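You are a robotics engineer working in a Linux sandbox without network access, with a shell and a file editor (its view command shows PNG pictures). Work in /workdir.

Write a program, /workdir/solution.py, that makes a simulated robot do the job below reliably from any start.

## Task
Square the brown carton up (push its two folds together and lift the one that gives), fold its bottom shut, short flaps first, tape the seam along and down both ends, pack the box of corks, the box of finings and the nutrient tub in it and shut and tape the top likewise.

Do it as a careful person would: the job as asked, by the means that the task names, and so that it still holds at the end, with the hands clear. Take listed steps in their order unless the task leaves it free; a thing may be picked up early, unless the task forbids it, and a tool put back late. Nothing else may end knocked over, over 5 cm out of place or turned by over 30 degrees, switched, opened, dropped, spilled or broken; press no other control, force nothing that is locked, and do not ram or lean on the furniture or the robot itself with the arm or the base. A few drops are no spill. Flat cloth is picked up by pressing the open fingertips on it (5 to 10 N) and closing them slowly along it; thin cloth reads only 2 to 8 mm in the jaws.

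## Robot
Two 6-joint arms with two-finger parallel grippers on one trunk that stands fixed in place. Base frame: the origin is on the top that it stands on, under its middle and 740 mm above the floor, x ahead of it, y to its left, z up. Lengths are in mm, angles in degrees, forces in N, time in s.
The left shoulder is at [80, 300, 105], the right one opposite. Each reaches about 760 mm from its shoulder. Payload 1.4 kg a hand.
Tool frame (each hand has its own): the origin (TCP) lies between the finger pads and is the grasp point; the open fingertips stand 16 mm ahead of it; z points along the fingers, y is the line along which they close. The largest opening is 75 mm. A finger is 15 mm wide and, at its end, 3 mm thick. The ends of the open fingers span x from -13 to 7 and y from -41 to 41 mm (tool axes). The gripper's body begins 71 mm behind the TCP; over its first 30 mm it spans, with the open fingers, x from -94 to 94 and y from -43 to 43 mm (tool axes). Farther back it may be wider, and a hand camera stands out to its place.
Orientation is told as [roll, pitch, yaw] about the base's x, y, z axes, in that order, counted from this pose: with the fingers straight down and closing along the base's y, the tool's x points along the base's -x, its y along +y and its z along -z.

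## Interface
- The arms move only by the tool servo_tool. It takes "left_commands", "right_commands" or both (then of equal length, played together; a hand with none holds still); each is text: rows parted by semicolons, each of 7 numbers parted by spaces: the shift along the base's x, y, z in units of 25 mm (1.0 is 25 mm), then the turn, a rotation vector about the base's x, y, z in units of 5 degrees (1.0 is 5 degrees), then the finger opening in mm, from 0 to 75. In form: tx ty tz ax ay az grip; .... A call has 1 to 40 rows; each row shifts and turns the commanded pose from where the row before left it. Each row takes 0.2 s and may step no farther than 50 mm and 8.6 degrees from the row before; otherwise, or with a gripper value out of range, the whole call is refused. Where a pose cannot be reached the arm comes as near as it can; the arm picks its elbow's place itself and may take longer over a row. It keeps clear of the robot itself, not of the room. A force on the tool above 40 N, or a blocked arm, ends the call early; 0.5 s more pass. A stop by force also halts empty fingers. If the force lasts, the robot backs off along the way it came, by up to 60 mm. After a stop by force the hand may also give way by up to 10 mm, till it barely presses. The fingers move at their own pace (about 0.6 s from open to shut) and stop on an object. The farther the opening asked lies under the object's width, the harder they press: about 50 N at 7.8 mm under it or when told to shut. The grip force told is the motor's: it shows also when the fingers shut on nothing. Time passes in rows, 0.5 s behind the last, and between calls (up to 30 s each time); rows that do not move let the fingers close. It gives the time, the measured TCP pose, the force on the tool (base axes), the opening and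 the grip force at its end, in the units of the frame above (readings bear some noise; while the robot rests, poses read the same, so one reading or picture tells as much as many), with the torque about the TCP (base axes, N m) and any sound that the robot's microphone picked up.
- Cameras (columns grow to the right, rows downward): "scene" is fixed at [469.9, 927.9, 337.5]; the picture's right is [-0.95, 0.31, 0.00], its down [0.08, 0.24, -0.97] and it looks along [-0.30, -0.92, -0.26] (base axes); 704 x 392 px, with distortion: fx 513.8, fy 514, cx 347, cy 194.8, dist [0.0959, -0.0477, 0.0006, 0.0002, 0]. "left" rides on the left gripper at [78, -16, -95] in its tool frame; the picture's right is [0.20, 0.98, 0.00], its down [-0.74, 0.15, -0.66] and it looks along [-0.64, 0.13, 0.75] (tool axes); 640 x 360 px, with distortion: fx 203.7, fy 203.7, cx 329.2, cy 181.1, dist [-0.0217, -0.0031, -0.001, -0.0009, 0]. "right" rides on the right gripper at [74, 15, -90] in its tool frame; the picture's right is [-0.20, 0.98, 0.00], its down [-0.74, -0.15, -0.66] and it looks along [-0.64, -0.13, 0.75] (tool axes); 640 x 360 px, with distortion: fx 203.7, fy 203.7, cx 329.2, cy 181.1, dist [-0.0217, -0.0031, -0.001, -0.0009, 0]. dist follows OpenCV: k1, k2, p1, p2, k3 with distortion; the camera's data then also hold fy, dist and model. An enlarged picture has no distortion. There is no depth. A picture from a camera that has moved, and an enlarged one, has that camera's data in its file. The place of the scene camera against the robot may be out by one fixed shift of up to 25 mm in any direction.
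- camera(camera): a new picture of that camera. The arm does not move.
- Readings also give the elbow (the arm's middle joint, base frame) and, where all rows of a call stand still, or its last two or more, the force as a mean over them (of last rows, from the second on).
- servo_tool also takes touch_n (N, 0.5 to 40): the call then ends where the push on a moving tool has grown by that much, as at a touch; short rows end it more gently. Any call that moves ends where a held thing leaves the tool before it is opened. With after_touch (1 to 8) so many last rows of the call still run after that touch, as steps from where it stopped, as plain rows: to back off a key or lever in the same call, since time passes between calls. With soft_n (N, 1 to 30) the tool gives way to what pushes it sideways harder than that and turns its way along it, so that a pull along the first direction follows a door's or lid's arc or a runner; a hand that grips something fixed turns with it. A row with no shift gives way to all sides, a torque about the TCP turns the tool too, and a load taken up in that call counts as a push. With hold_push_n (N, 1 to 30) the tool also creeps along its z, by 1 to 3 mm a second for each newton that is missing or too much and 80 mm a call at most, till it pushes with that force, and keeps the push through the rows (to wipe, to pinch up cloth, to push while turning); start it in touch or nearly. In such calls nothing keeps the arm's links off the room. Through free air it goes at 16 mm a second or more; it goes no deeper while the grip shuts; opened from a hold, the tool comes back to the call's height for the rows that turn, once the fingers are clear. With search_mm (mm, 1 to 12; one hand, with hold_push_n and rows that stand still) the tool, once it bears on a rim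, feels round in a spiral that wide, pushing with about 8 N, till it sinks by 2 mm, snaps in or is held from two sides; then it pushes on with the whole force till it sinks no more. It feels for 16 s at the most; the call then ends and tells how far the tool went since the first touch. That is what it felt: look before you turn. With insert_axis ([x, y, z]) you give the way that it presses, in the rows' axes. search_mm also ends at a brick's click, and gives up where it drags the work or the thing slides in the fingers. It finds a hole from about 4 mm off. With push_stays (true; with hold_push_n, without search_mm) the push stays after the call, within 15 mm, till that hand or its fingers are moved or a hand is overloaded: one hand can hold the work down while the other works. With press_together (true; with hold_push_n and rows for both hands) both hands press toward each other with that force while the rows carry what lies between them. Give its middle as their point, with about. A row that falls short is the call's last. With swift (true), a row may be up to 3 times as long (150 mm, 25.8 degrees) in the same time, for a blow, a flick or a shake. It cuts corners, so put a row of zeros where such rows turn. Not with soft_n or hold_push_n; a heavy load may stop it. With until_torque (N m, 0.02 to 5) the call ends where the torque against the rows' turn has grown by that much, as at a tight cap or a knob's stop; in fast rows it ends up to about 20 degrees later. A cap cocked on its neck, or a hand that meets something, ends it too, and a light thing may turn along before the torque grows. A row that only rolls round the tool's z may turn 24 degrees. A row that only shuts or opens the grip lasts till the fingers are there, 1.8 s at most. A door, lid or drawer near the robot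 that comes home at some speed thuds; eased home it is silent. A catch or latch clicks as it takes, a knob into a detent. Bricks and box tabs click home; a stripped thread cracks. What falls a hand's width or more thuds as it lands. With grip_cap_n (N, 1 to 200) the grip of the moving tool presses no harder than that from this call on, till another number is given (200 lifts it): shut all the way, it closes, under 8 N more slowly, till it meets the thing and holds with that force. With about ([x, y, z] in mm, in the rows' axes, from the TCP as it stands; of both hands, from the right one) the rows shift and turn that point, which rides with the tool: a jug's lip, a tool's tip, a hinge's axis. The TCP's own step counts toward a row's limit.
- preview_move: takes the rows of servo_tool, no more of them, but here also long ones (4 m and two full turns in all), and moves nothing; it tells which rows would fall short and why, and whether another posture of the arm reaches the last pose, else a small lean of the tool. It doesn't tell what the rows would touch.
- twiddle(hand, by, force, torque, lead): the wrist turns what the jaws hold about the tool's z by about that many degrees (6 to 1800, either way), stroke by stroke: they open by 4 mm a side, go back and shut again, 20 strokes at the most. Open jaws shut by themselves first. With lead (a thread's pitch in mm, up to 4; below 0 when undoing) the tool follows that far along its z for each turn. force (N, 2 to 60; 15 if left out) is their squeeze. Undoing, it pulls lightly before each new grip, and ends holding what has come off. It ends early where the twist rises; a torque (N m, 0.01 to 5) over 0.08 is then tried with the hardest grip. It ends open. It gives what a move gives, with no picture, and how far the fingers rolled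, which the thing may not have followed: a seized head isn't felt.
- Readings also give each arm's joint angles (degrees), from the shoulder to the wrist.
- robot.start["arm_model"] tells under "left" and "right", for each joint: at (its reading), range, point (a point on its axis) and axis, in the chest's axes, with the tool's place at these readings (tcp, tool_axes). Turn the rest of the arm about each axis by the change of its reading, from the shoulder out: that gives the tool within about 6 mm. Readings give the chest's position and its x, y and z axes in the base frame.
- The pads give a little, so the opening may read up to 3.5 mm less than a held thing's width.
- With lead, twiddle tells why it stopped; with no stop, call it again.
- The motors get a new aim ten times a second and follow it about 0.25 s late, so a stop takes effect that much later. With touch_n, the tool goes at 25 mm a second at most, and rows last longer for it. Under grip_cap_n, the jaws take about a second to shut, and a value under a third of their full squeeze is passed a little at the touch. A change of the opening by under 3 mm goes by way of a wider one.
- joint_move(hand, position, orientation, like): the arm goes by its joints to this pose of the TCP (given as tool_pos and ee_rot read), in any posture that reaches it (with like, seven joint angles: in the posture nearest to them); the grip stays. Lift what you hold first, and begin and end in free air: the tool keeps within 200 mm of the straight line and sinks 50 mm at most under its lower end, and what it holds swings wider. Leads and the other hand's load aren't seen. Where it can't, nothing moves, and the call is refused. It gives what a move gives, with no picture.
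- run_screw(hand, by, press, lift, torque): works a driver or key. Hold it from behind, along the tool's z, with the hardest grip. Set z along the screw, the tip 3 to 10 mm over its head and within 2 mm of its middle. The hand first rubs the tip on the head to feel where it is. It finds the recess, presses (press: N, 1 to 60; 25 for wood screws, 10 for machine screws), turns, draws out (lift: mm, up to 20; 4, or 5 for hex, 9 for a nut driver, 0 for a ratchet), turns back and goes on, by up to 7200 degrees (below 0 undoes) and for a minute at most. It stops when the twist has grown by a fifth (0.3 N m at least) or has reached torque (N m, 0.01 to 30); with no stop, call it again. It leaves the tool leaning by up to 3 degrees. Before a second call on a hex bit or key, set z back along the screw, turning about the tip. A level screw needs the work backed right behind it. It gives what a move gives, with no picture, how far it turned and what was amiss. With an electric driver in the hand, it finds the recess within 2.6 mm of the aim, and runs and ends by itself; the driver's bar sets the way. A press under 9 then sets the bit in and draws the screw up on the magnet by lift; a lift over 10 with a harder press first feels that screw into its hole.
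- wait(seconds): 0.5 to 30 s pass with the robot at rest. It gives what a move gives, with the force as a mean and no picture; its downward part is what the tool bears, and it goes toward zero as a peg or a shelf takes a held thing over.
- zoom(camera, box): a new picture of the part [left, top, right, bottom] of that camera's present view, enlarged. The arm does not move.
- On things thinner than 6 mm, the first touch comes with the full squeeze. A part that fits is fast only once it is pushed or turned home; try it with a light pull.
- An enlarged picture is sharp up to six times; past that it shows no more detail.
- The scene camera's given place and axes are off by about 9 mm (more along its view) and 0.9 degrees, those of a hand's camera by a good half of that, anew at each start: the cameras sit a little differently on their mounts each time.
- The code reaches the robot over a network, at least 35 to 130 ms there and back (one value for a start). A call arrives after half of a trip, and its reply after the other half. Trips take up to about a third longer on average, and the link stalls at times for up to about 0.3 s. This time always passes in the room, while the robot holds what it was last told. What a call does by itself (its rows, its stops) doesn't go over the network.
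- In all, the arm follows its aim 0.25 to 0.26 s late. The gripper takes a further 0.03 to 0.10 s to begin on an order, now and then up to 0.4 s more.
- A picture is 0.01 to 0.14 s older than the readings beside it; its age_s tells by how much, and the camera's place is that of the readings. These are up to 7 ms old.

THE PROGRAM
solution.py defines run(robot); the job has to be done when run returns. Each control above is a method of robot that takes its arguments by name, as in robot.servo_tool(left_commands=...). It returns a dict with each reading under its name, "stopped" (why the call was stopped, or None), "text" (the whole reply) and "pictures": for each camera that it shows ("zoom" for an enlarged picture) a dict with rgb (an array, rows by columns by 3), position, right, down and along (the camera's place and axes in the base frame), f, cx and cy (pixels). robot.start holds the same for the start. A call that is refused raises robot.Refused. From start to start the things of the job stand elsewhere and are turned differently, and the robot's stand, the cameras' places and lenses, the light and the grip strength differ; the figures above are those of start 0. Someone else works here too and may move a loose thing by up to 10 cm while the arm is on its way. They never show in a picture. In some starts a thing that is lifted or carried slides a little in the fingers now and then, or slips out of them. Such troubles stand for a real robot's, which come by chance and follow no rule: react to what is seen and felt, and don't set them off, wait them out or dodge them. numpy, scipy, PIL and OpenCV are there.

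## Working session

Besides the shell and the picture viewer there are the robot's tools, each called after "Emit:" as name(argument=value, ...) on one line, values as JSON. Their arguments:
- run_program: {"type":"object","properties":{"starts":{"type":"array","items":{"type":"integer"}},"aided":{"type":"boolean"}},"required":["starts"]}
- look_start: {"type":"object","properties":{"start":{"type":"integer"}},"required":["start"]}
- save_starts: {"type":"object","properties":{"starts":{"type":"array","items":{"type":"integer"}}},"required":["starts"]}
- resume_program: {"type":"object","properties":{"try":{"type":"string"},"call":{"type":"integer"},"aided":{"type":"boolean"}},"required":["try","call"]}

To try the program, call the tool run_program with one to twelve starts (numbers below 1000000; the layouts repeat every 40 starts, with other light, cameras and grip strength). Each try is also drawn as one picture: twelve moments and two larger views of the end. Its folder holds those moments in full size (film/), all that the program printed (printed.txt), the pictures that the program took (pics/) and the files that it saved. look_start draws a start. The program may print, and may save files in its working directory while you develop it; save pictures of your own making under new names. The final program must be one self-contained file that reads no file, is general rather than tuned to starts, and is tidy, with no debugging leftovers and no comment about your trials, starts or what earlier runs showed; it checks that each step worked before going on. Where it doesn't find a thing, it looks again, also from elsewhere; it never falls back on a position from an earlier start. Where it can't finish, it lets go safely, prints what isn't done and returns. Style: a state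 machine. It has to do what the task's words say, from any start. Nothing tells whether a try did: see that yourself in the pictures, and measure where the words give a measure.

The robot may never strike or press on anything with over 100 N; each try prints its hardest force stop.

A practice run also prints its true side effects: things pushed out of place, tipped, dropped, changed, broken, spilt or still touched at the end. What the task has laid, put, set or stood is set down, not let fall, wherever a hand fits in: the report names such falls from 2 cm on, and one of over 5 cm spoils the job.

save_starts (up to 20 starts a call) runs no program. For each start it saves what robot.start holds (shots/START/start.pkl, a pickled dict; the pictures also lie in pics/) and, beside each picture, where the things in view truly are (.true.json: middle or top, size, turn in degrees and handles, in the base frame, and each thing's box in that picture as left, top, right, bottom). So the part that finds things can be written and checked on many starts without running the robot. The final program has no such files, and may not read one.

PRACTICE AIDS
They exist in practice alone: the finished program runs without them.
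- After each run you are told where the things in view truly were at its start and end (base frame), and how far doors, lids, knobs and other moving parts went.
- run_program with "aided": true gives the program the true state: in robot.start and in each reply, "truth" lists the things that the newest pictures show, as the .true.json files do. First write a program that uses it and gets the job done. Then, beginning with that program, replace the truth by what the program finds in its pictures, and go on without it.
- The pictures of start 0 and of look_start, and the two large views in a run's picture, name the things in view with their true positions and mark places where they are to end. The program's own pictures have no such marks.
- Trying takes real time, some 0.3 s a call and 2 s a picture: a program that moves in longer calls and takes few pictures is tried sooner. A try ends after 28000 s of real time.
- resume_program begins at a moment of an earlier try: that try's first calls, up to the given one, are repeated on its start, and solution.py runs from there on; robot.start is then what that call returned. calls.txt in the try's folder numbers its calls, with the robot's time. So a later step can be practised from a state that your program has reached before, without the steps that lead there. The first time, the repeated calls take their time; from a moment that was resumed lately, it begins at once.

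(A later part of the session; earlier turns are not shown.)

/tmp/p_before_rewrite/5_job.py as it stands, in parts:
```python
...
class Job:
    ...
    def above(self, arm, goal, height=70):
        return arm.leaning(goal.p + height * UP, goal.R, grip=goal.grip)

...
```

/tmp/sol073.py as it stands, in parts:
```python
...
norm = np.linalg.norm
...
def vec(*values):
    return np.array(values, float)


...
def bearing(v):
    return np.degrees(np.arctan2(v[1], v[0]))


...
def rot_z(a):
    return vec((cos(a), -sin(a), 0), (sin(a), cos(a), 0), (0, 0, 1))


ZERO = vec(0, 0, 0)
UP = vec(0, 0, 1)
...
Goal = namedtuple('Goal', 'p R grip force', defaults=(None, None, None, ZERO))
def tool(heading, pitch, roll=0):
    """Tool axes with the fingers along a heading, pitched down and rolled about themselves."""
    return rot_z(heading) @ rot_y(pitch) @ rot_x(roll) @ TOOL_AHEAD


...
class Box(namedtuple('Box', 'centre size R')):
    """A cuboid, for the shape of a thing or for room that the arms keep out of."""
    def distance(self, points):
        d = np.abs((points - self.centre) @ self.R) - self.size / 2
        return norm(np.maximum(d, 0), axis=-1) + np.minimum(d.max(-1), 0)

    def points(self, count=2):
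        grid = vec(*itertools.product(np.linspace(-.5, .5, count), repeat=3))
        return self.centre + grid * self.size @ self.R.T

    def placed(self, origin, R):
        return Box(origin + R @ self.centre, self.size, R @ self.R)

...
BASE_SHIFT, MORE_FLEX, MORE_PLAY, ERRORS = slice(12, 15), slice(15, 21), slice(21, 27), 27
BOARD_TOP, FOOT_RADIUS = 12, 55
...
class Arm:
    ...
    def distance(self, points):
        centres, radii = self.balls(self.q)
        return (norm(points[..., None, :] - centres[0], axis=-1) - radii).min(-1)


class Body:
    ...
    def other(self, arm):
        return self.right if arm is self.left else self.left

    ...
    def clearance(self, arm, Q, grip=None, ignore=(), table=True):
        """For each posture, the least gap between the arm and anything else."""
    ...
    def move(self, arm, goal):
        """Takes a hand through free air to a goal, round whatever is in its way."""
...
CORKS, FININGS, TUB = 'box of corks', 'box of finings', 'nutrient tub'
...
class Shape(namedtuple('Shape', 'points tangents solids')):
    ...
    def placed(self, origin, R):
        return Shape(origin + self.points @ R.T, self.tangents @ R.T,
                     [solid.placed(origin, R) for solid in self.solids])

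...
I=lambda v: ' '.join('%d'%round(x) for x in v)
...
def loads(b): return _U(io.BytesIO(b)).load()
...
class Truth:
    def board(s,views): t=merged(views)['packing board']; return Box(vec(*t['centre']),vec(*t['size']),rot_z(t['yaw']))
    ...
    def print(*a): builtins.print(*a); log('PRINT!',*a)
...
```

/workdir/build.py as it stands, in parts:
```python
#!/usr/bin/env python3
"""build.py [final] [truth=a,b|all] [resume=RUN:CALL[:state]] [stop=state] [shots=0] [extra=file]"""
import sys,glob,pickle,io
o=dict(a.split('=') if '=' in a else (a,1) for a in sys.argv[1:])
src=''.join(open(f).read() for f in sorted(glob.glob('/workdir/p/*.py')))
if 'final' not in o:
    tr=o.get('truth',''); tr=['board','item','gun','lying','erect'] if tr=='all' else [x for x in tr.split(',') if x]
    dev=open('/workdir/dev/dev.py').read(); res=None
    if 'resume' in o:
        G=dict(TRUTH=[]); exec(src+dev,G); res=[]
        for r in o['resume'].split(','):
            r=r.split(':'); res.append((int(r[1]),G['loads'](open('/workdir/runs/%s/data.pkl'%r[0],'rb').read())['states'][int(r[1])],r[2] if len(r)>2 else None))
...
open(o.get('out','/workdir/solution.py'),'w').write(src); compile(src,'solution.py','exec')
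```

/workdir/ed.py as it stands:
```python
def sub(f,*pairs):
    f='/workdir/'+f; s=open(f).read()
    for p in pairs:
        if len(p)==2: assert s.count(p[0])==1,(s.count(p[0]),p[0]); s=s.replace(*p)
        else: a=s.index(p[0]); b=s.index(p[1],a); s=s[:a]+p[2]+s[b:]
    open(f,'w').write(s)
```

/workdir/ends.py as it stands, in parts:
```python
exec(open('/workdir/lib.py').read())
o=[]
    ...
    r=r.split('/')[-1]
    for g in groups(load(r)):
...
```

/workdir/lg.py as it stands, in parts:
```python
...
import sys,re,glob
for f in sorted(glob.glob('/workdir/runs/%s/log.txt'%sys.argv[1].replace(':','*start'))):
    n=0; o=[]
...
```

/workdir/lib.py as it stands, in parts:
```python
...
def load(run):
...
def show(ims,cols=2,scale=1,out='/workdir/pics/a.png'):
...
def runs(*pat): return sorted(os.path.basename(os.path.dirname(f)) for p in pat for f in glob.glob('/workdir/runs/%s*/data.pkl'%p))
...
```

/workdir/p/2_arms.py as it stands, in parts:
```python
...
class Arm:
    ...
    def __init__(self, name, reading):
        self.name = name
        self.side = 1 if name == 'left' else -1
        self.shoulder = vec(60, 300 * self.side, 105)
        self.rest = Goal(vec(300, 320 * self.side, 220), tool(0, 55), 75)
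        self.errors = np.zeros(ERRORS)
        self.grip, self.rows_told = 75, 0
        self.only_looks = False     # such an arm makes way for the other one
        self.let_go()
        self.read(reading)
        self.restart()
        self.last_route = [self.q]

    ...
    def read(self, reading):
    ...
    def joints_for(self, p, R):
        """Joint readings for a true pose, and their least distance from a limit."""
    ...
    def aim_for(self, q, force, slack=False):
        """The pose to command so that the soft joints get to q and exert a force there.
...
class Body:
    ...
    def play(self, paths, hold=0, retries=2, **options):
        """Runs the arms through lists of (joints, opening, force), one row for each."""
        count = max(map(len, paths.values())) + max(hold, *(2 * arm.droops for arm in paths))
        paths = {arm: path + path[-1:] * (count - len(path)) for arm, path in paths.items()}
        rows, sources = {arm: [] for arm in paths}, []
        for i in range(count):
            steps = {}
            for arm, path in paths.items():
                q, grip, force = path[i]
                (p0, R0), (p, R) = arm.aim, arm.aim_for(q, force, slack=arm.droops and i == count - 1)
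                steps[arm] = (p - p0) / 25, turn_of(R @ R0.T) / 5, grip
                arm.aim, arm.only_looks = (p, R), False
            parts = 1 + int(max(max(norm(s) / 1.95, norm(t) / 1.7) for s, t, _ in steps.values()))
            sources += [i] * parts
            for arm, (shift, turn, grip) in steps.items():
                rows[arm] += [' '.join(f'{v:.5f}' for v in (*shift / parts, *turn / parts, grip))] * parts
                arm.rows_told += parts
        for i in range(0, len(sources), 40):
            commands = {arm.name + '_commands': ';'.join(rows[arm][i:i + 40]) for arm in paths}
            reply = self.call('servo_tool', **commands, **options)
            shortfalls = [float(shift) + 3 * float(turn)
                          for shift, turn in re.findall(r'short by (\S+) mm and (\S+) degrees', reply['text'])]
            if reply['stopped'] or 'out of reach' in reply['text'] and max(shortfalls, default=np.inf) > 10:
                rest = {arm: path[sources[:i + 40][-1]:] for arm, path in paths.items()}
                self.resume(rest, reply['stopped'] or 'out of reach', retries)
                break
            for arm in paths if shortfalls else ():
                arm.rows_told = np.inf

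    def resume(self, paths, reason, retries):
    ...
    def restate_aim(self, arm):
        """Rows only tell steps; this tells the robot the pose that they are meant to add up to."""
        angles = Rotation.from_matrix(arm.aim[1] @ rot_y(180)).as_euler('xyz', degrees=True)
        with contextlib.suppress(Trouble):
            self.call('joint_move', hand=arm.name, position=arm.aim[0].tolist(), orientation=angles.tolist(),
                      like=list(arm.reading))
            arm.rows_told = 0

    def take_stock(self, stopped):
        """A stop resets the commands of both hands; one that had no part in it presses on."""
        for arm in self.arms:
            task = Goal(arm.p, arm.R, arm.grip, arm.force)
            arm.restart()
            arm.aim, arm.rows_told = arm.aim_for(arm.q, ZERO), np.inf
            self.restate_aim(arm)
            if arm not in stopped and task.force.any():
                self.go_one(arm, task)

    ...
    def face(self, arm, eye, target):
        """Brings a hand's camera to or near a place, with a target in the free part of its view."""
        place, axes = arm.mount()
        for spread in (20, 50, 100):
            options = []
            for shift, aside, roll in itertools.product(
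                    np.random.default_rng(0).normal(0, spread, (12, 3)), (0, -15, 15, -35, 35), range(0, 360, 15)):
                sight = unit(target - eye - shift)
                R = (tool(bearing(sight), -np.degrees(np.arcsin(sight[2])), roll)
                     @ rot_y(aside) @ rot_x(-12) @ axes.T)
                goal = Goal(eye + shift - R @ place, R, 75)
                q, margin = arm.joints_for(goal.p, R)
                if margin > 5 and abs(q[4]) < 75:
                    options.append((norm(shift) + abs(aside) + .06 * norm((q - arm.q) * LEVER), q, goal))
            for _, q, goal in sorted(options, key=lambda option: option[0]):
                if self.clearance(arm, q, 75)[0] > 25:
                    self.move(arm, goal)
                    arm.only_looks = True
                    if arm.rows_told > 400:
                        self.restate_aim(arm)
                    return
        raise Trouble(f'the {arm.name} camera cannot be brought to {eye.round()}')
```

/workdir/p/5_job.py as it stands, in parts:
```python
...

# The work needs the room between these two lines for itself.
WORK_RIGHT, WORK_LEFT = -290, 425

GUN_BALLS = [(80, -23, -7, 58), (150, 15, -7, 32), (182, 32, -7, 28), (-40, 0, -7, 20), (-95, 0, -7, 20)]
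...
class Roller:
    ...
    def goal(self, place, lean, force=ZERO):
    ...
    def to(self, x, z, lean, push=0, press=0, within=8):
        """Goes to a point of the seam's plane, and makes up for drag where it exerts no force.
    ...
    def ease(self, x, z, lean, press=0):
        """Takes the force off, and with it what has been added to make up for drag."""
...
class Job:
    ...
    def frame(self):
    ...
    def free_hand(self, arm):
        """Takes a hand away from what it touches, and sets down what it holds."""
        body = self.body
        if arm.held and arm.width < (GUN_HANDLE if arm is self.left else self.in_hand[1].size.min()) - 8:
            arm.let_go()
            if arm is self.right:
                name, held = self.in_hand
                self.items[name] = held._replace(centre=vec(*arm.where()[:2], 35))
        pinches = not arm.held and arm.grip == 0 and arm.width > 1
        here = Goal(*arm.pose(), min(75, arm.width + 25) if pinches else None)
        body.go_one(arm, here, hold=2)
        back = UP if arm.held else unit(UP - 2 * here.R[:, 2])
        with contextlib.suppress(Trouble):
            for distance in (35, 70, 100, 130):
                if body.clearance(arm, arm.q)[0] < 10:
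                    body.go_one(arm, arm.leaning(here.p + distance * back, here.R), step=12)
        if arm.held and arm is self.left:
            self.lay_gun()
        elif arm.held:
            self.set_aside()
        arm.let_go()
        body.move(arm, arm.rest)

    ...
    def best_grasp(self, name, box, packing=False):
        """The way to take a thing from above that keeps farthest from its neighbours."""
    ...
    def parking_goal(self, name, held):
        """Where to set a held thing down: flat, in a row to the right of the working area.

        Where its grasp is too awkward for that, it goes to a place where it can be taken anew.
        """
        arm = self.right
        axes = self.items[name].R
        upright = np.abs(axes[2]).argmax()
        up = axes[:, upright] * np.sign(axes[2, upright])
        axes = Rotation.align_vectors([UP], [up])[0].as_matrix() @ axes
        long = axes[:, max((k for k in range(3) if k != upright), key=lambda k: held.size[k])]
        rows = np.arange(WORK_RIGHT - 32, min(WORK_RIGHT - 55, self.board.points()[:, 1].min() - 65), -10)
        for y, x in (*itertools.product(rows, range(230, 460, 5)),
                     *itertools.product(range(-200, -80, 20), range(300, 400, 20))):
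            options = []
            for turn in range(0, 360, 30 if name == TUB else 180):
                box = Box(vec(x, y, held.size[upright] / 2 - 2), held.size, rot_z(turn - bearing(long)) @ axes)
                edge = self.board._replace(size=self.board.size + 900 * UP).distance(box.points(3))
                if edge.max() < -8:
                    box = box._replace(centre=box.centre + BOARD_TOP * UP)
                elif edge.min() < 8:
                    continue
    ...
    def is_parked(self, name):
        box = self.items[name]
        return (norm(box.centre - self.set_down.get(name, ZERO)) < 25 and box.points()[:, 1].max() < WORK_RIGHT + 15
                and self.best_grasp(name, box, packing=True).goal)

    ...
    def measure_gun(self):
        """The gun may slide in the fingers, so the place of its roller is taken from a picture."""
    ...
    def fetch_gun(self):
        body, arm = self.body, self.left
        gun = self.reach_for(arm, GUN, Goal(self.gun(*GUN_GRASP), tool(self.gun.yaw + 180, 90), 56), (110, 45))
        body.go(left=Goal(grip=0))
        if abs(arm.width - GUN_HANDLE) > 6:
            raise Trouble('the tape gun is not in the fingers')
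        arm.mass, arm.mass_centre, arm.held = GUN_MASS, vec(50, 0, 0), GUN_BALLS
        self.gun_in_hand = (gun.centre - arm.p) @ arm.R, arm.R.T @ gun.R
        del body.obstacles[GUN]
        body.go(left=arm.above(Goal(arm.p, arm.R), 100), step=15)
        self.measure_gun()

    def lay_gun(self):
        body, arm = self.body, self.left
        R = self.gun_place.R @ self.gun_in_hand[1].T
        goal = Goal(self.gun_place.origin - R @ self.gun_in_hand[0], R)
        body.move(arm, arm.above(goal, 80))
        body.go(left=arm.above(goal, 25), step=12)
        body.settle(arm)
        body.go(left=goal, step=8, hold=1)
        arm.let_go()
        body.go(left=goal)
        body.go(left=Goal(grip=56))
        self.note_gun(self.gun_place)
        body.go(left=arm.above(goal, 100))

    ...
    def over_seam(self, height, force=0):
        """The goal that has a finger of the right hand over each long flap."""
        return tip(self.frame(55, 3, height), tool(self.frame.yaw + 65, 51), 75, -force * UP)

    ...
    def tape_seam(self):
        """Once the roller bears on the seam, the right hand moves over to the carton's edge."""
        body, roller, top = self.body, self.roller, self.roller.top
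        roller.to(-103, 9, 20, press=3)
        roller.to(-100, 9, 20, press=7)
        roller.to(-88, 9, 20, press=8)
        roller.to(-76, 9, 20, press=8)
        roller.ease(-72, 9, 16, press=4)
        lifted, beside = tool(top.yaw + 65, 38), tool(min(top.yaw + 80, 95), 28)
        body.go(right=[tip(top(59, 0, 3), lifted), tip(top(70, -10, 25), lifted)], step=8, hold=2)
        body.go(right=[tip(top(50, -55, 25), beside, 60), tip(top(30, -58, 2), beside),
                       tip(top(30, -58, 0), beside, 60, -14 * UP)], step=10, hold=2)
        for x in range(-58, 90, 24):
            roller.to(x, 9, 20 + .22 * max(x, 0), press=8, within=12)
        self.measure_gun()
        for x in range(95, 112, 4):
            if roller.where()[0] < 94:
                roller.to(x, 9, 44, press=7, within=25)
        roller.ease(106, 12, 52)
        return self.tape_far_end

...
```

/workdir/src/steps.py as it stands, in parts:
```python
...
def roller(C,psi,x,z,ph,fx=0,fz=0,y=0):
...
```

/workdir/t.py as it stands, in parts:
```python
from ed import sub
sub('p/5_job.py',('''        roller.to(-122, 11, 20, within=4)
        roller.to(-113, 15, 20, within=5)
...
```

```bash
cd /workdir; cat > /tmp/e.py <<'EOF'
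import sys; sys.path.insert(0,'/workdir')
from ed import sub
sub('p/5_job.py',
('''# The work needs the room between these two lines for itself.
WORK_RIGHT, WORK_LEFT = -290, 425
''','''# The work needs the room within these three lines for itself.
WORK_RIGHT, WORK_LEFT, WORK_NEAR = -290, 425, 235
'''),
('''flat, in a row to the right of the working area.''','''flat, to the right of the working area or else short of it.'''),
('''                     *itertools.product(range(-200, -80, 20), range(300, 400, 20))):''',
'''                     *itertools.product(range(-260, -150, 10), range(160, WORK_NEAR - 20, 10)),
                     *itertools.product(range(-200, -80, 20), range(300, 400, 20))):'''),
('''        return (norm(box.centre - self.set_down.get(name, ZERO)) < 25 and box.points()[:, 1].max() < WORK_RIGHT + 15
                and self.best_grasp(name, box, packing=True).goal)''',
'''        is_aside = box.points()[:, 1].max() < WORK_RIGHT + 15 or box.centre[0] < WORK_NEAR
        return (is_aside and norm(box.centre - self.set_down.get(name, ZERO)) < 25
                and self.best_grasp(name, box, packing=True).goal)'''),
('tool(self.frame.yaw + 65, 51), 75','tool(self.frame.yaw + 65, 48), 75'),
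('''        roller.to(-88, 9, 20, press=8)
        roller.to(-76, 9, 20, press=8)
        roller.ease(-72, 9, 16, press=4)
''','''        roller.to(-88, 9, 17, press=8)
        roller.to(-76, 9, 14, press=8)
        roller.ease(-72, 9, 14, press=4)
'''),
('''        for x in range(-58, 90, 24):
''','''        if self.left.aim_lost:
            body.restate_aim(self.left)
        for x in range(-58, 90, 24):
'''))
sub('p/2_arms.py',
('''        self.grip, self.rows_told = 75, 0
''','''        self.grip, self.rows_told, self.aim_lost = 75, 0, False
'''),
('''            for arm in paths if shortfalls else ():
                arm.rows_told = np.inf
''','''            for arm in paths:
                arm.aim_lost |= bool(shortfalls)
'''),
('''            arm.rows_told = 0
''','''            arm.rows_told, arm.aim_lost = 0, False
'''),
('arm.aim, arm.rows_told = arm.aim_for(arm.q, ZERO), np.inf','arm.aim, arm.aim_lost = arm.aim_for(arm.q, ZERO), True'),
('if arm.rows_told > 400:','if arm.aim_lost or arm.rows_told > 400:'))
EOF
python3 /tmp/e.py; cat > t14.py <<'EOF'
exec(open('lib.py').read())
for run in runs('072','073'):
  d=loads(open('runs/%s/data.pkl'%run,'rb').read()); last=None
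  for n,s in d['states'].items():
    j,st=loads(s)[:2]
    if st=='check_carton' or n>260: break
    if j.right.held: last=j
  j=last; j.body.obstacles['x']=Box(vec(470,-400,20),vec(90,200,40),np.eye(3)); t=time.time()
  try: g,b=j.parking_goal(*j.in_hand); r=I(b.centre)
  except Trouble: r='none'
  print(run[-4:],j.in_hand[0][-4:],r,'edge',int(j.board.points()[:,1].min()),'%ds'%(time.time()-t),end=' | ')
J=[loads(S[0])[0] for r,ns,flag,S in pickle.load(open('seam.pkl','rb'))]
for x,lean in ((-100,20),(-88,17),(-76,14),(-72,14)):
  print(x,min(j.left.joints_for(*j.roller.goal(vec(x,0,9),lean)[:2])[1] for j in J).round(),end='; ')
EOF
python3 t14.py; ./lg.py 073:5023 | tr ' ' '\n' | grep -n "return_gun\|tape_far" 
```

```text
4001  tub 180 -190 42 edge -229 0s | 4003  tub 230 -322 42 edge -430 0s | 4005  tub 190 -250 30 edge -213 0s | 4008 ings 190 -230 16 edge -204 0s | 4012  tub 300 -180 42 edge -231 0s | 4015  tub 200 -230 42 edge -269 0s | 4017  tub 180 -190 42 edge -238 0s | 4020  tub 190 -250 30 edge -214 0s | 4026 ings 210 -190 28 edge -239 0s | 4027  tub 325 -322 42 edge -399 0s | 4028  tub 200 -250 30 edge -216 0s | 4034  tub 160 -190 42 edge -237 0s | 4020  tub 200 -250 30 edge -215 0s | 5000  tub 170 -180 42 edge -227 0s | 5002  tub 180 -250 30 edge -183 0s | 5006  tub 190 -180 42 edge -227 0s | 5007 ings 200 -230 28 edge -293 0s | 5018  tub 300 -180 42 edge -227 0s | 5021 ings 300 -200 38 edge -245 0s | 5022  tub 180 -250 30 edge -185 0s | 5023  tub 200 -180 42 edge -230 0s | 5024  tub 180 -200 42 edge -240 0s | 5025  tub 300 -200 42 edge -262 0s | 5035  tub 200 -230 23 edge -191 0s | -100 34.0; -88 34.0; -76 34.0; -72 34.0; 15:tape_far_end:358
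16:return_gun:373
54:tape_far_end:746
55:return_gun:762
```

```bash
cd /workdir; cat > t15.py <<'EOF'
exec(open('lib.py').read())
for run in ('072_start4012','073_start5018','073_start5021','073_start5025'):
  d=loads(open('runs/%s/data.pkl'%run,'rb').read())
  for n,s in d['states'].items():
    j,st=loads(s)[:2]
    if st=='check_carton' or n>260: break
    if j.right.held: last=j
  self=last; name,held=self.in_hand; arm=self.right; print(run,name,arm.errors[:6].round(1),arm.errors[BASE_SHIFT].round(),int(self.board.points()[:,1].min()))
  axes = self.items[name].R; upright = np.abs(axes[2]).argmax(); up = axes[:, upright] * np.sign(axes[2, upright]); axes = Rotation.align_vectors([UP], [up])[0].as_matrix() @ axes
  long = axes[:, max((k for k in range(3) if k != upright), key=lambda k: held.size[k])]
  for y in range(-150,-280,-15):
    o=[]
    for x in range(140,270,15):
      best_=(0,'')
      for turn in range(0, 360, 30 if name == TUB else 180):
        box = Box(vec(x, y, held.size[upright] / 2 - 2), held.size, rot_z(turn - bearing(long)) @ axes)
        edge = self.board._replace(size=self.board.size + 900 * UP).distance(box.points(3))
        if edge.max() < -8: box = box._replace(centre=box.centre + BOARD_TOP * UP)
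        R = box.R @ held.R.T; q, margin = arm.joints_for(box.centre - R @ held.centre, R)
        r=(1,'edge') if edge.max()>=-8 and edge.min()<8 else (2,'near') if any(other.distance(box.points(5)).min() < 20 for other in self.body.obstacles.values()) else (3,'ik') if margin<=6 else (4,'c%d'%self.body.clearance(arm, q, table=False)[0]) if self.body.clearance(arm, q, table=False)[0]<=10 else (5,'grsp') if not self.best_grasp(name, box.placed(vec(-15, 0, 0), np.eye(3)), packing=True).goal else (6,'OK')
        best_=max(best_,r)
      o.append('%4s'%best_[1])
    print(y,*o)
EOF
python3 t15.py
```

```text
072_start4012 nutrient tub [ 0.2 -0.   0.2  0.5  0.4  6.5] [ 9. -7.  3.] -231
-150   OK edge edge edge edge edge   OK   OK   OK
-165   OK edge edge edge edge edge   OK   OK   OK
-180   OK edge edge edge edge edge   OK   OK   OK
-195   OK edge edge edge edge edge   OK   OK edge
-210 grsp edge edge edge edge edge edge edge edge
-225 grsp edge edge edge edge edge edge edge edge
-240   c0 edge edge edge edge edge edge edge edge
-255 c-55   c3 edge edge edge edge edge edge edge
-270 c-54   c2 grsp near near near near near near
073_start5018 nutrient tub [ 0.2 -0.4 -0.1  5.7 -1.2 -1.4] [25.  7. -7.] -227
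-150   OK edge edge edge edge   OK   OK   OK   OK
-165   OK edge edge edge edge   OK   OK   OK   OK
-180   OK edge edge edge edge   OK   OK   OK   OK
-195 grsp edge edge edge edge edge edge edge edge
-210   c7 edge edge edge edge edge edge edge edge
-225   c0 edge edge edge edge edge edge edge edge
-240 c-44 edge edge edge edge edge edge edge edge
-255 c-54 c-46 edge edge edge edge edge edge edge
-270 c-48 c-49   c1   c5 near near near near near
073_start5021 box of finings [-0.9 -0.3  0.1  0.9  3.5  1.1] [10. -5.  0.] -245
-150 edge edge edge edge edge edge   OK   OK   OK
-165 edge edge edge edge edge edge   OK   OK   OK
-180 edge edge edge edge edge edge   OK   OK   OK
-195 edge edge edge edge edge edge   OK   OK   OK
-210 edge edge edge edge edge edge   OK   OK   OK
-225 edge edge edge edge edge edge edge edge edge
-240 edge edge edge edge edge edge edge edge edge
-255 edge edge edge edge edge edge edge edge edge
-270 c-25 near near near near near near near edge
073_start5025 nutrient tub [-0.1 -0.4  0.5  0.9  0.1  0. ] [11.  1.  2.] -262
-150   OK edge edge edge edge   OK   OK   OK   OK
-165   OK edge edge edge edge   OK   OK   OK   OK
-180   OK edge edge edge edge   OK   OK   OK   OK
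-195   OK edge edge edge edge   OK   OK   OK   OK
-210   c5 edge edge edge edge   OK   OK   OK   OK
-225 c-28 edge edge edge edge   OK   OK   OK   OK
-240  c-6 edge edge edge edge edge edge edge edge
-255 c-42 edge edge edge edge edge edge edge edge
-270 c-48 edge edge edge edge edge edge edge edge
```

```bash
cd /workdir; cat > /tmp/e.py <<'EOF'
import sys; sys.path.insert(0,'/workdir')
from ed import sub
sub('p/5_job.py',
('''                edge = self.board._replace(size=self.board.size + 900 * UP).distance(box.points(3))
                if edge.max() < -8:
                    box = box._replace(centre=box.centre + BOARD_TOP * UP)
                elif edge.min() < 8:
''','''                if over_board.distance((box.points() + box.centre) / 2).max() < -11:
                    box = box._replace(centre=box.centre + BOARD_TOP * UP)
                elif over_board.distance(box.points(3)).min() < 8:
'''),
('''        rows = np.arange(WORK_RIGHT - 32,''','''        over_board = self.board._replace(size=self.board.size + 900 * UP)
        rows = np.arange(WORK_RIGHT - 32,'''))
EOF
python3 /tmp/e.py; python3 t14.py; echo; ./lg.py 073:5023 366 384 | cut -c1-170
```

```text
4001  tub 170 -200 42 edge -229 0s | 4003  tub 230 -322 42 edge -430 0s | 4005  tub 190 -250 30 edge -213 0s | 4008 ings 190 -230 16 edge -204 0s | 4012  tub 210 -200 42 edge -231 0s | 4015  tub 190 -240 42 edge -269 0s | 4017  tub 170 -200 42 edge -238 0s | 4020  tub 190 -250 30 edge -214 0s | 4026 ings 190 -200 28 edge -239 0s | 4027  tub 325 -322 42 edge -399 0s | 4028  tub 200 -250 30 edge -216 0s | 4034  tub 160 -200 42 edge -237 0s | 4020  tub 200 -250 30 edge -215 0s | 5000  tub 160 -190 42 edge -227 0s | 5002  tub 180 -250 30 edge -183 0s | 5006  tub 180 -190 42 edge -227 0s | 5007 ings 190 -230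 28 edge -293 0s | 5018  tub 210 -200 42 edge -227 0s | 5021 ings 210 -220 38 edge -245 0s | 5022  tub 180 -250 30 edge -185 0s | 5023  tub 190 -190 42 edge -230 0s | 5024  tub 170 -210 42 edge -240 0s | 5025  tub 210 -230 42 edge -262 0s | 5035  tub 200 -230 23 edge -191 0s | -100 34.0; -88 34.0; -76 34.0; -72 34.0; 
366 tape_far_end L(425 85 154) e(-3 -1 3) r(0 -1 -1) w21.7 F(-7 -2 0) | ft=2 C(309 53 138) y14 rip
367 tape_far_end L(425 84 143) e(-4 -1 6) r(0 -1 -1) w21.7 F(-7 -2 0) | ft=2 C(309 53 138) y14
368 tape_far_end L(425 85 124) e(-4 -2 0) r(0 -1 -1) w21.7 F(-7 -2 0) | ft=2 C(309 53 138) y14
369 tape_far_end L(423 85 122) e(-5 -1 -6) r(0 0 -2) w21.7 F(-7 -2 0) | ft=1 C(308 53 138) y14
370 tape_far_end L(422 84 128) e(-6 -2 -4) r(0 1 -1) w21.7 F(-7 -2 0) | ft=1 C(308 52 138) y14 snap
371 tape_far_end L(432 87 128) e(-1 -1 -2) r(0 -1 0) w21.7 | ft=1 C(308 52 138) y14
372 tape_far_end L(461 115 229) e(3 1 -1) r(0 -1 0) w21.7 | ft=1 C(308 52 138) y14
== 373 return_gun t=743
374 return_gun R(356 -86 235) e(1 2 1) r(0 0 0) w59.8 | ft=1 C(308 52 139) y14
# fit_held_gun 187 29 -8 s0.89 0s
377 lay_gun L(206 556 103) e(0 2 -3) r(0 0 0) w21.7 | ft=1 C(308 52 139) y14
378 lay_gun L(204 557 73) e(-2 3 7) r(1 -1 0) w21.7 | ft=1 C(308 52 139) y14
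379 settle L(206 556 73) e(0 2 7) r(1 0 0) w21.7 | ft=1 C(308 52 139) y14
380 settle L(205 556 72) e(-1 2 6) r(1 0 0) w21.7 | ft=1 C(308 52 139) y14
381 settle L(206 555 72) e(0 1 6) r(1 0 0) w21.7 | ft=1 C(308 52 139) y14
382 settle L(206 556 72) e(0 2 6) r(1 0 0) w21.7 | ft=1 C(308 52 139) y14
383 lay_gun L(204 554 68) e(-2 0 27) r(1 -1 0) w21.7 | ft=1 C(308 52 139) y14
384 lay_gun L(393 537 49) e(-2 1 29) r(1 -1 0) w21.7 | ft=1 C(308 52 139) y14
>> stopped in row 1 (left hand): the force on the tool passed its limit at 40 N (the readings are from after the stop); the commanded pose is now the measured one
```

```bash
cd /workdir; ./lg.py 073:5023 384 425 | cut -c1-150 | head -40;  ./lg.py 073:5023 762 776 | cut -c1-100; python3 - <<'EOF'
exec(open('lib.py').read())
d=load('073_start5023'); V=[v for v in d['views'] if 384<v.n<430 and v.hand=='left']
print([v.n for v in V]); print(glob.glob('runs/073_start5023/z03[89]*'))
show([v.rgb for v in V[2:5]]+[cv2.imread(glob.glob('runs/073_start5023/z03[89]*')[0])[...,::-1]])
EOF
```

```text
384 lay_gun L(393 537 49) e(-2 1 29) r(1 -1 0) w21.7 | ft=1 C(308 52 139) y14
>> stopped in row 1 (left hand): the force on the tool passed its limit at 40 N (the readings are from after the stop); the commanded pose is now the 
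387 lay_gun L(395 536 17) e(-1 0 1) r(0 0 0) w52.7 | ft=1 C(308 52 139) y14
PRINT! return_gun: a move ended early (stopped in row 1 (left hand): the force on the tool passed its limit at 40 N (the readings are from after the s
== 388 recover t=763
390 free_hand L(394 537 17) e(-1 1 0) r(0 0 0) w55.5 | ft=1 C(308 52 139) y14
391 free_hand L(396 537 51) e(1 1 -1) r(0 0 0) w55.5 | ft=1 C(308 52 139) y14
392 free_hand L(308 320 211) e(1 0 1) r(0 0 0) w74.7 | ft=1 C(308 52 139) y14
393 free_hand R(355 -87 233) e(0 1 1) r(0 0 0) w59.8 | ft=1 C(308 52 139) y14
394 free_hand R(308 -321 210) e(1 -1 0) r(0 0 0) w74.7 | ft=1 C(308 52 139) y14
== 394 seek_all t=777
395 inspect L(229 169 286) e(-2 1 -1) r(0 0 0) w74.7 | ft=1 C(308 52 139) y14
396 inspect R(219 -80 294) e(0 -1 1) r(0 0 0) w74.7 | ft=1 C(308 52 139) y14
400 inspect L(379 191 230) e(2 0 -1) r(1 0 0) w74.7 | ft=1 C(308 52 139) y14
401 inspect R(334 -126 272) e(0 -2 0) r(0 0 0) w74.7 | ft=1 C(308 52 139) y14
# find_carton (310 55 189) y14.5 o86 f(81 96 80 96) s0.38 1s
405 inspect L(384 437 186) e(0 0 -2) r(0 0 0) w74.7 | C(308 52 139) y14
408 inspect L(324 543 167) e(-1 1 -1) r(0 0 0) w74.7 | C(308 52 139) y14
411 inspect L(253 503 208) e(1 0 -1) r(0 0 0) w74.7 | C(308 52 139) y14
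# find_gun (353 519 41) y184.2 s0.67 0s
414 inspect R(277 -289 104) e(0 -1 0) r(0 1 0) w74.7 | C(308 52 139) y14
417 inspect R(277 -338 105) e(0 1 -1) r(0 0 0) w74.7 | ft=1 C(307 52 139) y14
420 inspect R(238 -305 127) e(1 0 0) r(0 0 0) w74.7 | ft=1 C(307 52 139) y14
# find_item box of corks (258 -322 26) y0 t0 s0.69 0s
423 inspect R(387 -285 103) e(3 1 -1) r(0 0 0) w74.7 | C(308 52 139) y14
== 762 return_gun t=1478
763 return_gun R(366 -96 160) e(2 2 0) r(0 0 0) w60.1 | bt=89 ft=90 lt=89 rt=90 C(316 47 64) y13
# fit_held_gun 185 28 -5 s0.79 0s
766 lay_gun L(207 557 104) e(1 3 -2) r(0 0 0) w22.0 | bt=89 ft=90 lt=89 rt=90 C(316 47 64) y13
767 lay_gun L(207 558 63) e(1 4 -3) r(0 0 0) w22.0 | bt=89 ft=90 lt=89 rt=90 C(316 47 64) y13
768 settle L(208 554 63) e(2 0 -3) r(0 0 0) w22.0 | bt=89 ft=90 lt=89 rt=90 C(316 47 64) y13
769 lay_gun L(200 552 49) e(-6 -2 8) r(0 1 0) w22.0 | bt=89 ft=90 lt=89 rt=90 C(316 47 64) y13
770 lay_gun L(386 535 28) e(-6 -2 2) r(0 2 0) w22.0 | bt=89 ft=90 lt=89 rt=90 C(316 47 64) y13
771 lay_gun L(394 535 24) e(2 -2 -2) r(0 0 0) w55.8 | bt=89 ft=90 lt=89 rt=90 C(316 47 64) y13
772 lay_gun L(395 538 129) e(1 0 2) r(0 0 0) w55.8 | bt=89 ft=90 lt=89 rt=90 C(316 47 64) y13
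== 773 check_tape t=1497
774 inspect L(308 155 248) e(0 2 0) r(0 0 0) w75.0 | bt=89 ft=90 lt=89 rt=90 C(316 47 64) y13
775 inspect R(303 -123 282) e(1 0 1) r(0 0 0) w75.0 | bt=89 ft=90 lt=89 rt=90 C(316 47 64) y13
[398, 403, 407, 410, 413]
['runs/073_start5023/z0388.jpg']
```

View /workdir/pics/a.png

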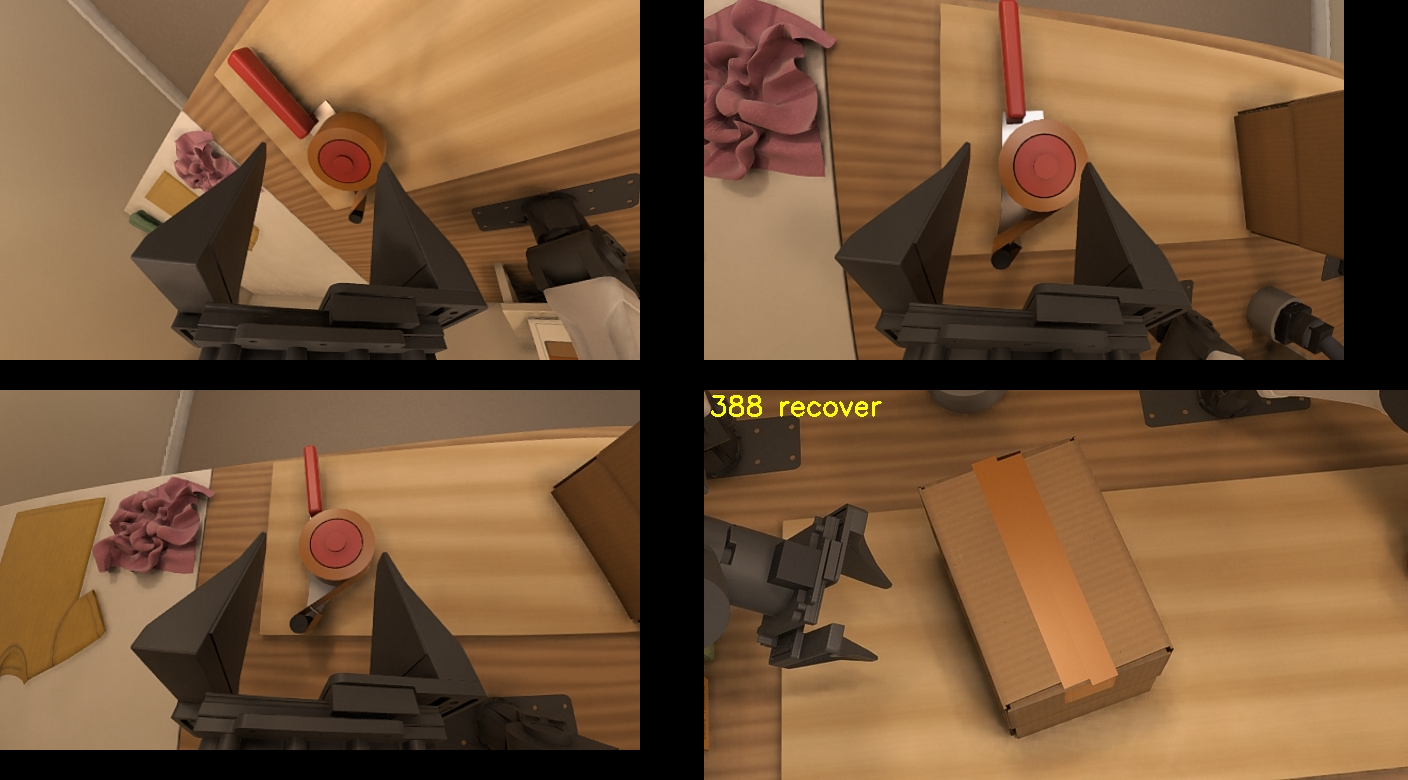

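```bash
cd /workdir; cat > /tmp/e.py <<'EOF'
import sys; sys.path.insert(0,'/workdir')
from ed import sub
sub('p/5_job.py',
('''    def lay_gun(self):
        body, arm = self.body, self.left
        R = self.gun_place.R @ self.gun_in_hand[1].T
        goal = Goal(self.gun_place.origin - R @ self.gun_in_hand[0], R)
        body.move(arm, arm.above(goal, 80))
''','''    def laying_goal(self):
        R = self.gun_place.R @ self.gun_in_hand[1].T
        return Goal(self.gun_place.origin - R @ self.gun_in_hand[0], R)

    def lay_gun(self):
        body, arm = self.body, self.left
        body.move(arm, arm.above(self.laying_goal(), 80))
        with contextlib.suppress(Trouble):
            self.measure_gun()
        goal = self.laying_goal()
'''),
('''        self.measure_gun()
        self.lay_gun()
        return self.check_tape''','''        self.lay_gun()
        return self.check_tape'''))
EOF
python3 /tmp/e.py; ./build.py && OMP_NUM_THREADS=1 timeout 400 python3 dry.py 18 1; python3 ends.py '073_start502*'; grep -h "hold_shut:.* L(" runs/07[23]*/log.txt | grep -o " b[bt]=[0-9]*\| f[bt]=[0-9]*" | sort | uniq -c | tr '\n' ' '
```

```text
The job is done.
18 calls 382 check_gun 
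      4  bb=85      14  bb=86       1  bb=87      25  bb=90       2  bt=1       1  bt=2       3  bt=85      13  bt=86       5  bt=87       1  bt=90       3  fb=88      41  fb=90       4  ft=4      12  ft=5       2  ft=6       2  ft=7       1  ft=88      21  ft=90 
```

View /workdir/pics/a.png

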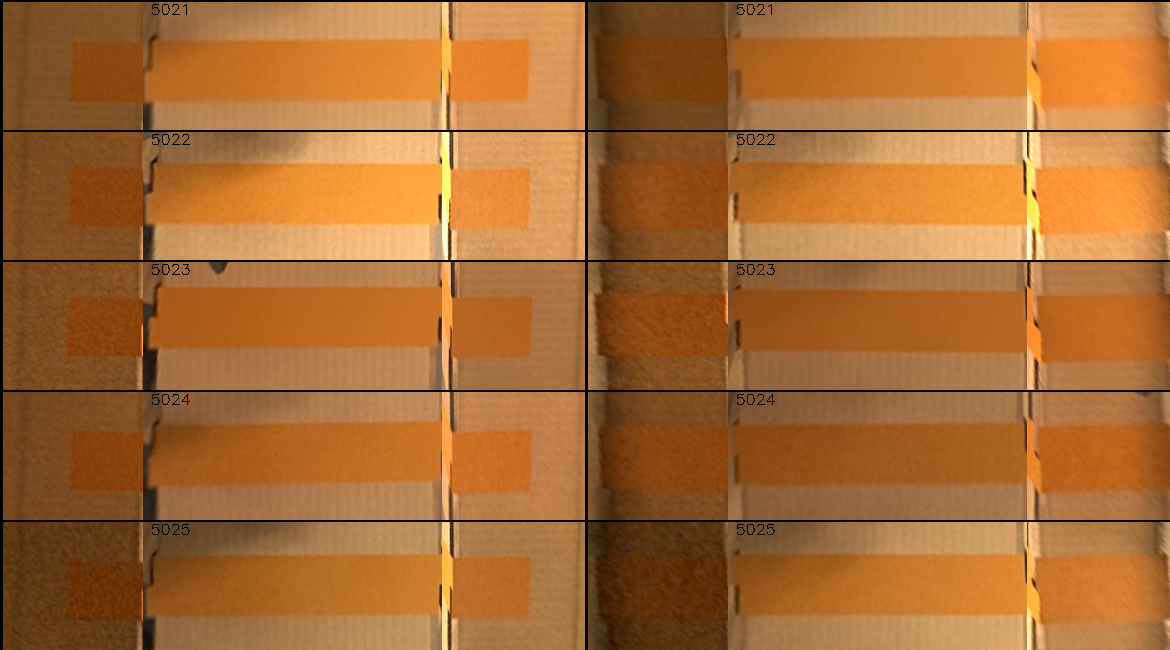

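Emit:
run_program(starts=[5007,5018,5035,5009,5011,5031,5032,5033,5037,5038,5004,5019], aided=true)

```text
start 5007: the program ran to its end; ended at 1482 s after 758 calls; force stops 0; side effects: none; picture: runs/074_start5007/film.png
truly, at the start (base frame, mm): brown carton middle [361.0, 81.0, 14.0], turned 163.0 degrees; box of corks middle [289.0, -248.0, 37.0], turned 57.0 degrees; brown carton inside top [375.0, 123.0, 91.0], turned 163.0 degrees; box of finings middle [119.0, -147.0, 34.0], turned 145.0 degrees; nutrient tub middle [290.0, -102.0, 44.0], turned 178.0 degrees; brown carton front bottom flap middle [388.0, 165.0, 14.0], turned to 0.0 degrees (shut 90.0, open 0.0); brown carton left bottom flap middle [420.0, 151.0, 20.0], turned to 0.0 degrees (shut 90.0, open 0.0); red tape gun middle [342.0, 453.0, 41.0], turned -178.0 degrees; brown carton back bottom flap middle [245.0, 211.0, 23.0], turned to 0.0 degrees (shut 90.0, open 0.0); packing board middle [331.0, 140.0, 6.0], turned 87.0 degrees; brown carton left wall middle [395.0, 70.0, 20.0], turned to 2.0 degrees (shut 90.0, open 0.0); brown carton back wall middle [218.0, 126.0, 23.0], turned to 178.0 degrees (shut 90.0, open 0.0); brown carton left top flap middle [369.0, -11.0, 20.0], turned to 0.0 degrees (shut 90.0, open 0.0); brown carton front top flap middle [335.0, -4.0, 14.0], turned to 0.0 degrees (shut 90.0, open 0.0); brown carton back top flap middle [192.0, 41.0, 23.0], turned to 0.0 degrees (shut 90.0, open 0.0); brown carton right top flap middle [159.0, 55.0, 16.0], turned to -0.0 degrees (shut 90.0, open 0.0)
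truly, at the end (base frame, mm): brown carton middle [299.0, 125.0, 64.0], turned 11.0 degrees; red tape gun middle [332.0, 454.0, 41.0], turned -177.0 degrees; brown carton front top flap middle [306.0, 88.0, 115.0], turned to 90.2 degrees (shut 90.0, open 0.0); packing board middle [331.0, 141.0, 6.0], turned 87.0 degrees; brown carton right top flap middle [390.0, 64.0, 110.0], turned to 92.3 degrees (shut 90.0, open 0.0); brown carton left top flap middle [245.0, 38.0, 111.0], turned to 89.9 degrees (shut 90.0, open 0.0); brown carton front bottom flap middle [306.0, 88.0, 14.0], turned to 90.0 degrees (shut 90.0, open 0.0); brown carton right wall middle [427.0, 73.0, 64.0], turned to 87.4 degrees (shut 90.0, open 0.0); brown carton back top flap middle [328.0, 14.0, 115.0], turned to 89.9 degrees (shut 90.0, open 0.0); brown carton back wall middle [336.0, -24.0, 64.0], turned to 92.6 degrees (shut 90.0, open 0.0); brown carton left wall middle [208.0, 28.0, 64.0], turned to 87.4 degrees (shut 90.0, open 0.0); brown carton back bottom flap middle [328.0, 14.0, 14.0], turned to 90.0 degrees (shut 90.0, open 0.0)
truly, parts that move: brown carton front bottom flap turns from 90 (shut) to 0 (open) degrees: 0 at the start, -0.1 to 90.3 on the way, 90 at the end; brown carton left bottom flap turns from 90 (shut) to 0 (open) degrees: 0 at the start, 0 to 148.2 on the way, 89.7 at the end; brown carton back bottom flap turns from 90 (shut) to 0 (open) degrees: 0 at the start, -1.1 to 90.3 on the way, 90 at the end; brown carton left wall turns from 90 (shut) to 0 (open) degrees: 2 at the start, 2 to 135 on the way, 87.4 at the end; brown carton back wall turns from 90 (shut) to 0 (open) degrees: 178 at the start, 45 to 178 on the way, 92.6 at the end; brown carton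 left top flap turns from 90 (shut) to 0 (open) degrees: 0 at the start, -1.4 to 116.3 on the way, 89.9 at the end; brown carton front top flap turns from 90 (shut) to 0 (open) degrees: 0 at the start, -0.4 to 90.6 on the way, 90.2 at the end; brown carton back top flap turns from 90 (shut) to 0 (open) degrees: 0 at the start, -1.2 to 90.3 on the way, 89.9 at the end
make_room: the box of finings does not seem to be where it was
take_gun: the tape gun is not to be seen
seek_gun: a move ended early (stopped in row 1 (left hand): the held thing left the tool; the commanded pose is now the measured one)
The job is done.

start 5018: the program ran to its end; ended at 1343 s after 644 calls; force stops 0; side effects: none; picture: runs/074_start5018/film.png
truly, at the start (base frame, mm): brown carton middle [350.0, 131.0, 14.0], turned 92.0 degrees; box of corks middle [177.0, -52.0, 37.0], turned 1.0 degrees; brown carton inside top [395.0, 133.0, 91.0], turned 92.0 degrees; box of finings middle [459.0, -10.0, 40.0], turned 175.0 degrees; nutrient tub middle [486.0, -93.0, 44.0], turned 147.0 degrees; brown carton back bottom flap middle [432.0, 285.0, 23.0], turned to 0.0 degrees (shut 90.0, open 0.0); brown carton back wall middle [343.0, 281.0, 23.0], turned to 178.0 degrees (shut 90.0, open 0.0); packing board middle [327.0, 205.0, 6.0], turned 92.0 degrees; brown carton back top flap middle [255.0, 277.0, 23.0], turned to 0.0 degrees (shut 90.0, open 0.0); brown carton front bottom flap middle [439.0, 135.0, 14.0], turned to 0.0 degrees (shut 90.0, open 0.0); brown carton left bottom flap middle [436.0, 100.0, 20.0], turned to 0.0 degrees (shut 90.0, open 0.0); brown carton left wall middle [352.0, 96.0, 20.0], turned to 2.0 degrees (shut 90.0, open 0.0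); brown carton front top flap middle [261.0, 127.0, 14.0], turned to 0.0 degrees (shut 90.0, open 0.0); red tape gun middle [310.0, 517.0, 41.0], turned -173.0 degrees; brown carton left top flap middle [267.0, 92.0, 20.0], turned to 0.0 degrees (shut 90.0, open 0.0)
truly, at the end (base frame, mm): brown carton middle [304.0, 120.0, 64.0], turned 10.0 degrees; packing board middle [326.0, 205.0, 6.0], turned 92.0 degrees; brown carton front top flap middle [311.0, 82.0, 115.0], turned to 90.2 degrees (shut 90.0, open 0.0); red tape gun middle [307.0, 517.0, 41.0], turned -172.0 degrees; brown carton right top flap middle [393.0, 56.0, 106.0], turned to 98.5 degrees (shut 90.0, open 0.0); brown carton left top flap middle [247.0, 33.0, 111.0], turned to 90.0 degrees (shut 90.0, open 0.0); brown carton right wall middle [430.0, 63.0, 64.0], turned to 88.0 degrees (shut 90.0, open 0.0); brown carton back top flap middle [329.0, 7.0, 115.0], turned to 90.3 degrees (shut 90.0, open 0.0); brown carton back wall middle [335.0, -31.0, 64.0], turned to 92.0 degrees (shut 90.0, open 0.0); brown carton left wall middle [209.0, 25.0, 64.0], turned to 88.0 degrees (shut 90.0, open 0.0); brown carton back bottom flap middle [329.0, 7.0, 14.0], turned to 90.0 degrees (shut 90.0, open 0.0)
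truly, parts that move: brown carton back bottom flap turns from 90 (shut) to 0 (open) degrees: 0 at the start, -1.3 to 90.3 on the way, 90 at the end; brown carton back wall turns from 90 (shut) to 0 (open) degrees: 178 at the start, 45 to 178 on the way, 92 at the end; brown carton back top flap turns from 90 (shut) to 0 (open) degrees: 0 at the start, -1.2 to 90.3 on the way, 90.3 at the end; brown carton front bottom flap turns from 90 (shut) to 0 (open) degrees: 0 at the start, 0 to 90.4 on the way, 90 at the end; brown carton left bottom flap turns from 90 (shut) to 0 (open) degrees: 0 at the start, 0 to 148.4 on the way, 89.7 at the end; brown carton left wall turns from 90 (shut) to 0 (open) degrees: 2 at the start, 2 to 135 on the way, 88 at the end; brown carton front top flap turns from 90 (shut) to 0 (open) degrees: 0 at the start, -0.3 to 91.1 on the way, 90.2 at the end; brown carton left top flap turns from 90 (shut) to 0 (open) degrees: 0 at the start, 0 to 117.5 on the way, 90 at the end
The job is done.

start 5035: the program ran to its end; ended at 1410 s after 698 calls; force stops 0; side effects: none; picture: runs/074_start5035/film.png
truly, at the start (base frame, mm): box of corks middle [225.0, -147.0, 37.0], turned 73.0 degrees; brown carton inside top [337.0, 164.0, 91.0], turned 57.0 degrees; box of finings middle [372.0, -139.0, 40.0], turned 95.0 degrees; nutrient tub middle [98.0, 11.0, 24.0], turned -92.0 degrees; brown carton back wall middle [382.0, 314.0, 23.0], turned to 178.0 degrees (shut 90.0, open 0.0); brown carton back bottom flap middle [456.0, 265.0, 23.0], turned to 0.0 degrees (shut 90.0, open 0.0); packing board middle [338.0, 243.0, 6.0], turned 88.0 degrees; brown carton back top flap middle [308.0, 362.0, 23.0],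 turned to 0.0 degrees (shut 90.0, open 0.0); brown carton front bottom flap middle [374.0, 140.0, 14.0], turned to 0.0 degrees (shut 90.0, open 0.0); brown carton left wall middle [280.0, 159.0, 20.0], turned to 2.0 degrees (shut 90.0, open 0.0); brown carton front top flap middle [225.0, 237.0, 14.0], turned to 0.0 degrees (shut 90.0, open 0.0); brown carton left bottom flap middle [352.0, 112.0, 20.0], turned to 0.0 degrees (shut 90.0, open 0.0); brown carton left top flap middle [209.0, 206.0, 20.0], turned to 0.0 degrees (shut 90.0, open 0.0); red tape gun middle [345.0, 556.0, 41.0], turned -177.0 degrees
truly, at the end (base frame, mm): brown carton middle [300.0, 122.0, 64.0], turned 12.0 degrees; packing board middle [338.0, 243.0, 6.0], turned 88.0 degrees; brown carton front top flap middle [308.0, 85.0, 115.0], turned to 90.2 degrees (shut 90.0, open 0.0); brown carton right top flap middle [391.0, 62.0, 111.0], turned to 90.6 degrees (shut 90.0, open 0.0); red tape gun middle [340.0, 563.0, 41.0], turned -175.0 degrees; brown carton left top flap middle [246.0, 33.0, 111.0], turned to 90.0 degrees (shut 90.0, open 0.0); brown carton front bottom flap middle [308.0, 85.0, 14.0], turned to 90.0 degrees (shut 90.0, open 0.0); brown carton right wall middle [428.0, 71.0, 64.0], turned to 87.9 degrees (shut 90.0, open 0.0); brown carton back top flap middle [329.0, 10.0, 115.0], turned to 90.3 degrees (shut 90.0, open 0.0); brown carton back wall middle [337.0, -27.0, 64.0], turned to 92.1 degrees (shut 90.0, open 0.0); brown carton left wall middle [209.0, 24.0, 64.0], turned to 87.9 degrees (shut 90.0, open 0.0)
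truly, parts that move: brown carton back wall turns from 90 (shut) to 0 (open) degrees: 178 at the start, 45 to 178 on the way, 92.1 at the end; brown carton back bottom flap turns from 90 (shut) to 0 (open) degrees: 0 at the start, -1.4 to 90.3 on the way, 90 at the end; brown carton back top flap turns from 90 (shut) to 0 (open) degrees: 0 at the start, -0.4 to 90.3 on the way, 90.3 at the end; brown carton front bottom flap turns from 90 (shut) to 0 (open) degrees: 0 at the start, -0.2 to 90.4 on the way, 90 at the end; brown carton left wall turns from 90 (shut) to 0 (open) degrees: 2 at the start, 2 to 135 on the way, 87.9 at the end; brown carton front top flap turns from 90 (shut) to 0 (open) degrees: 0 at the start, -0.4 to 90.4 on the way, 90.2 at the end; brown carton left bottom flap turns from 90 (shut) to 0 (open) degrees: 0 at the start, 0 to 148.6 on the way, 89.7 at the end; brown carton left top flap turns from 90 (shut) to 0 (open) degrees: 0 at the start, -0.7 to 118.1 on the way, 90 at the end
pack: the nutrient tub does not seem to be where it was
The job is done.

start 5009: the program ran to its end; ended at 1378 s after 705 calls; force stops 0; side effects: none; picture: runs/074_start5009/film.png
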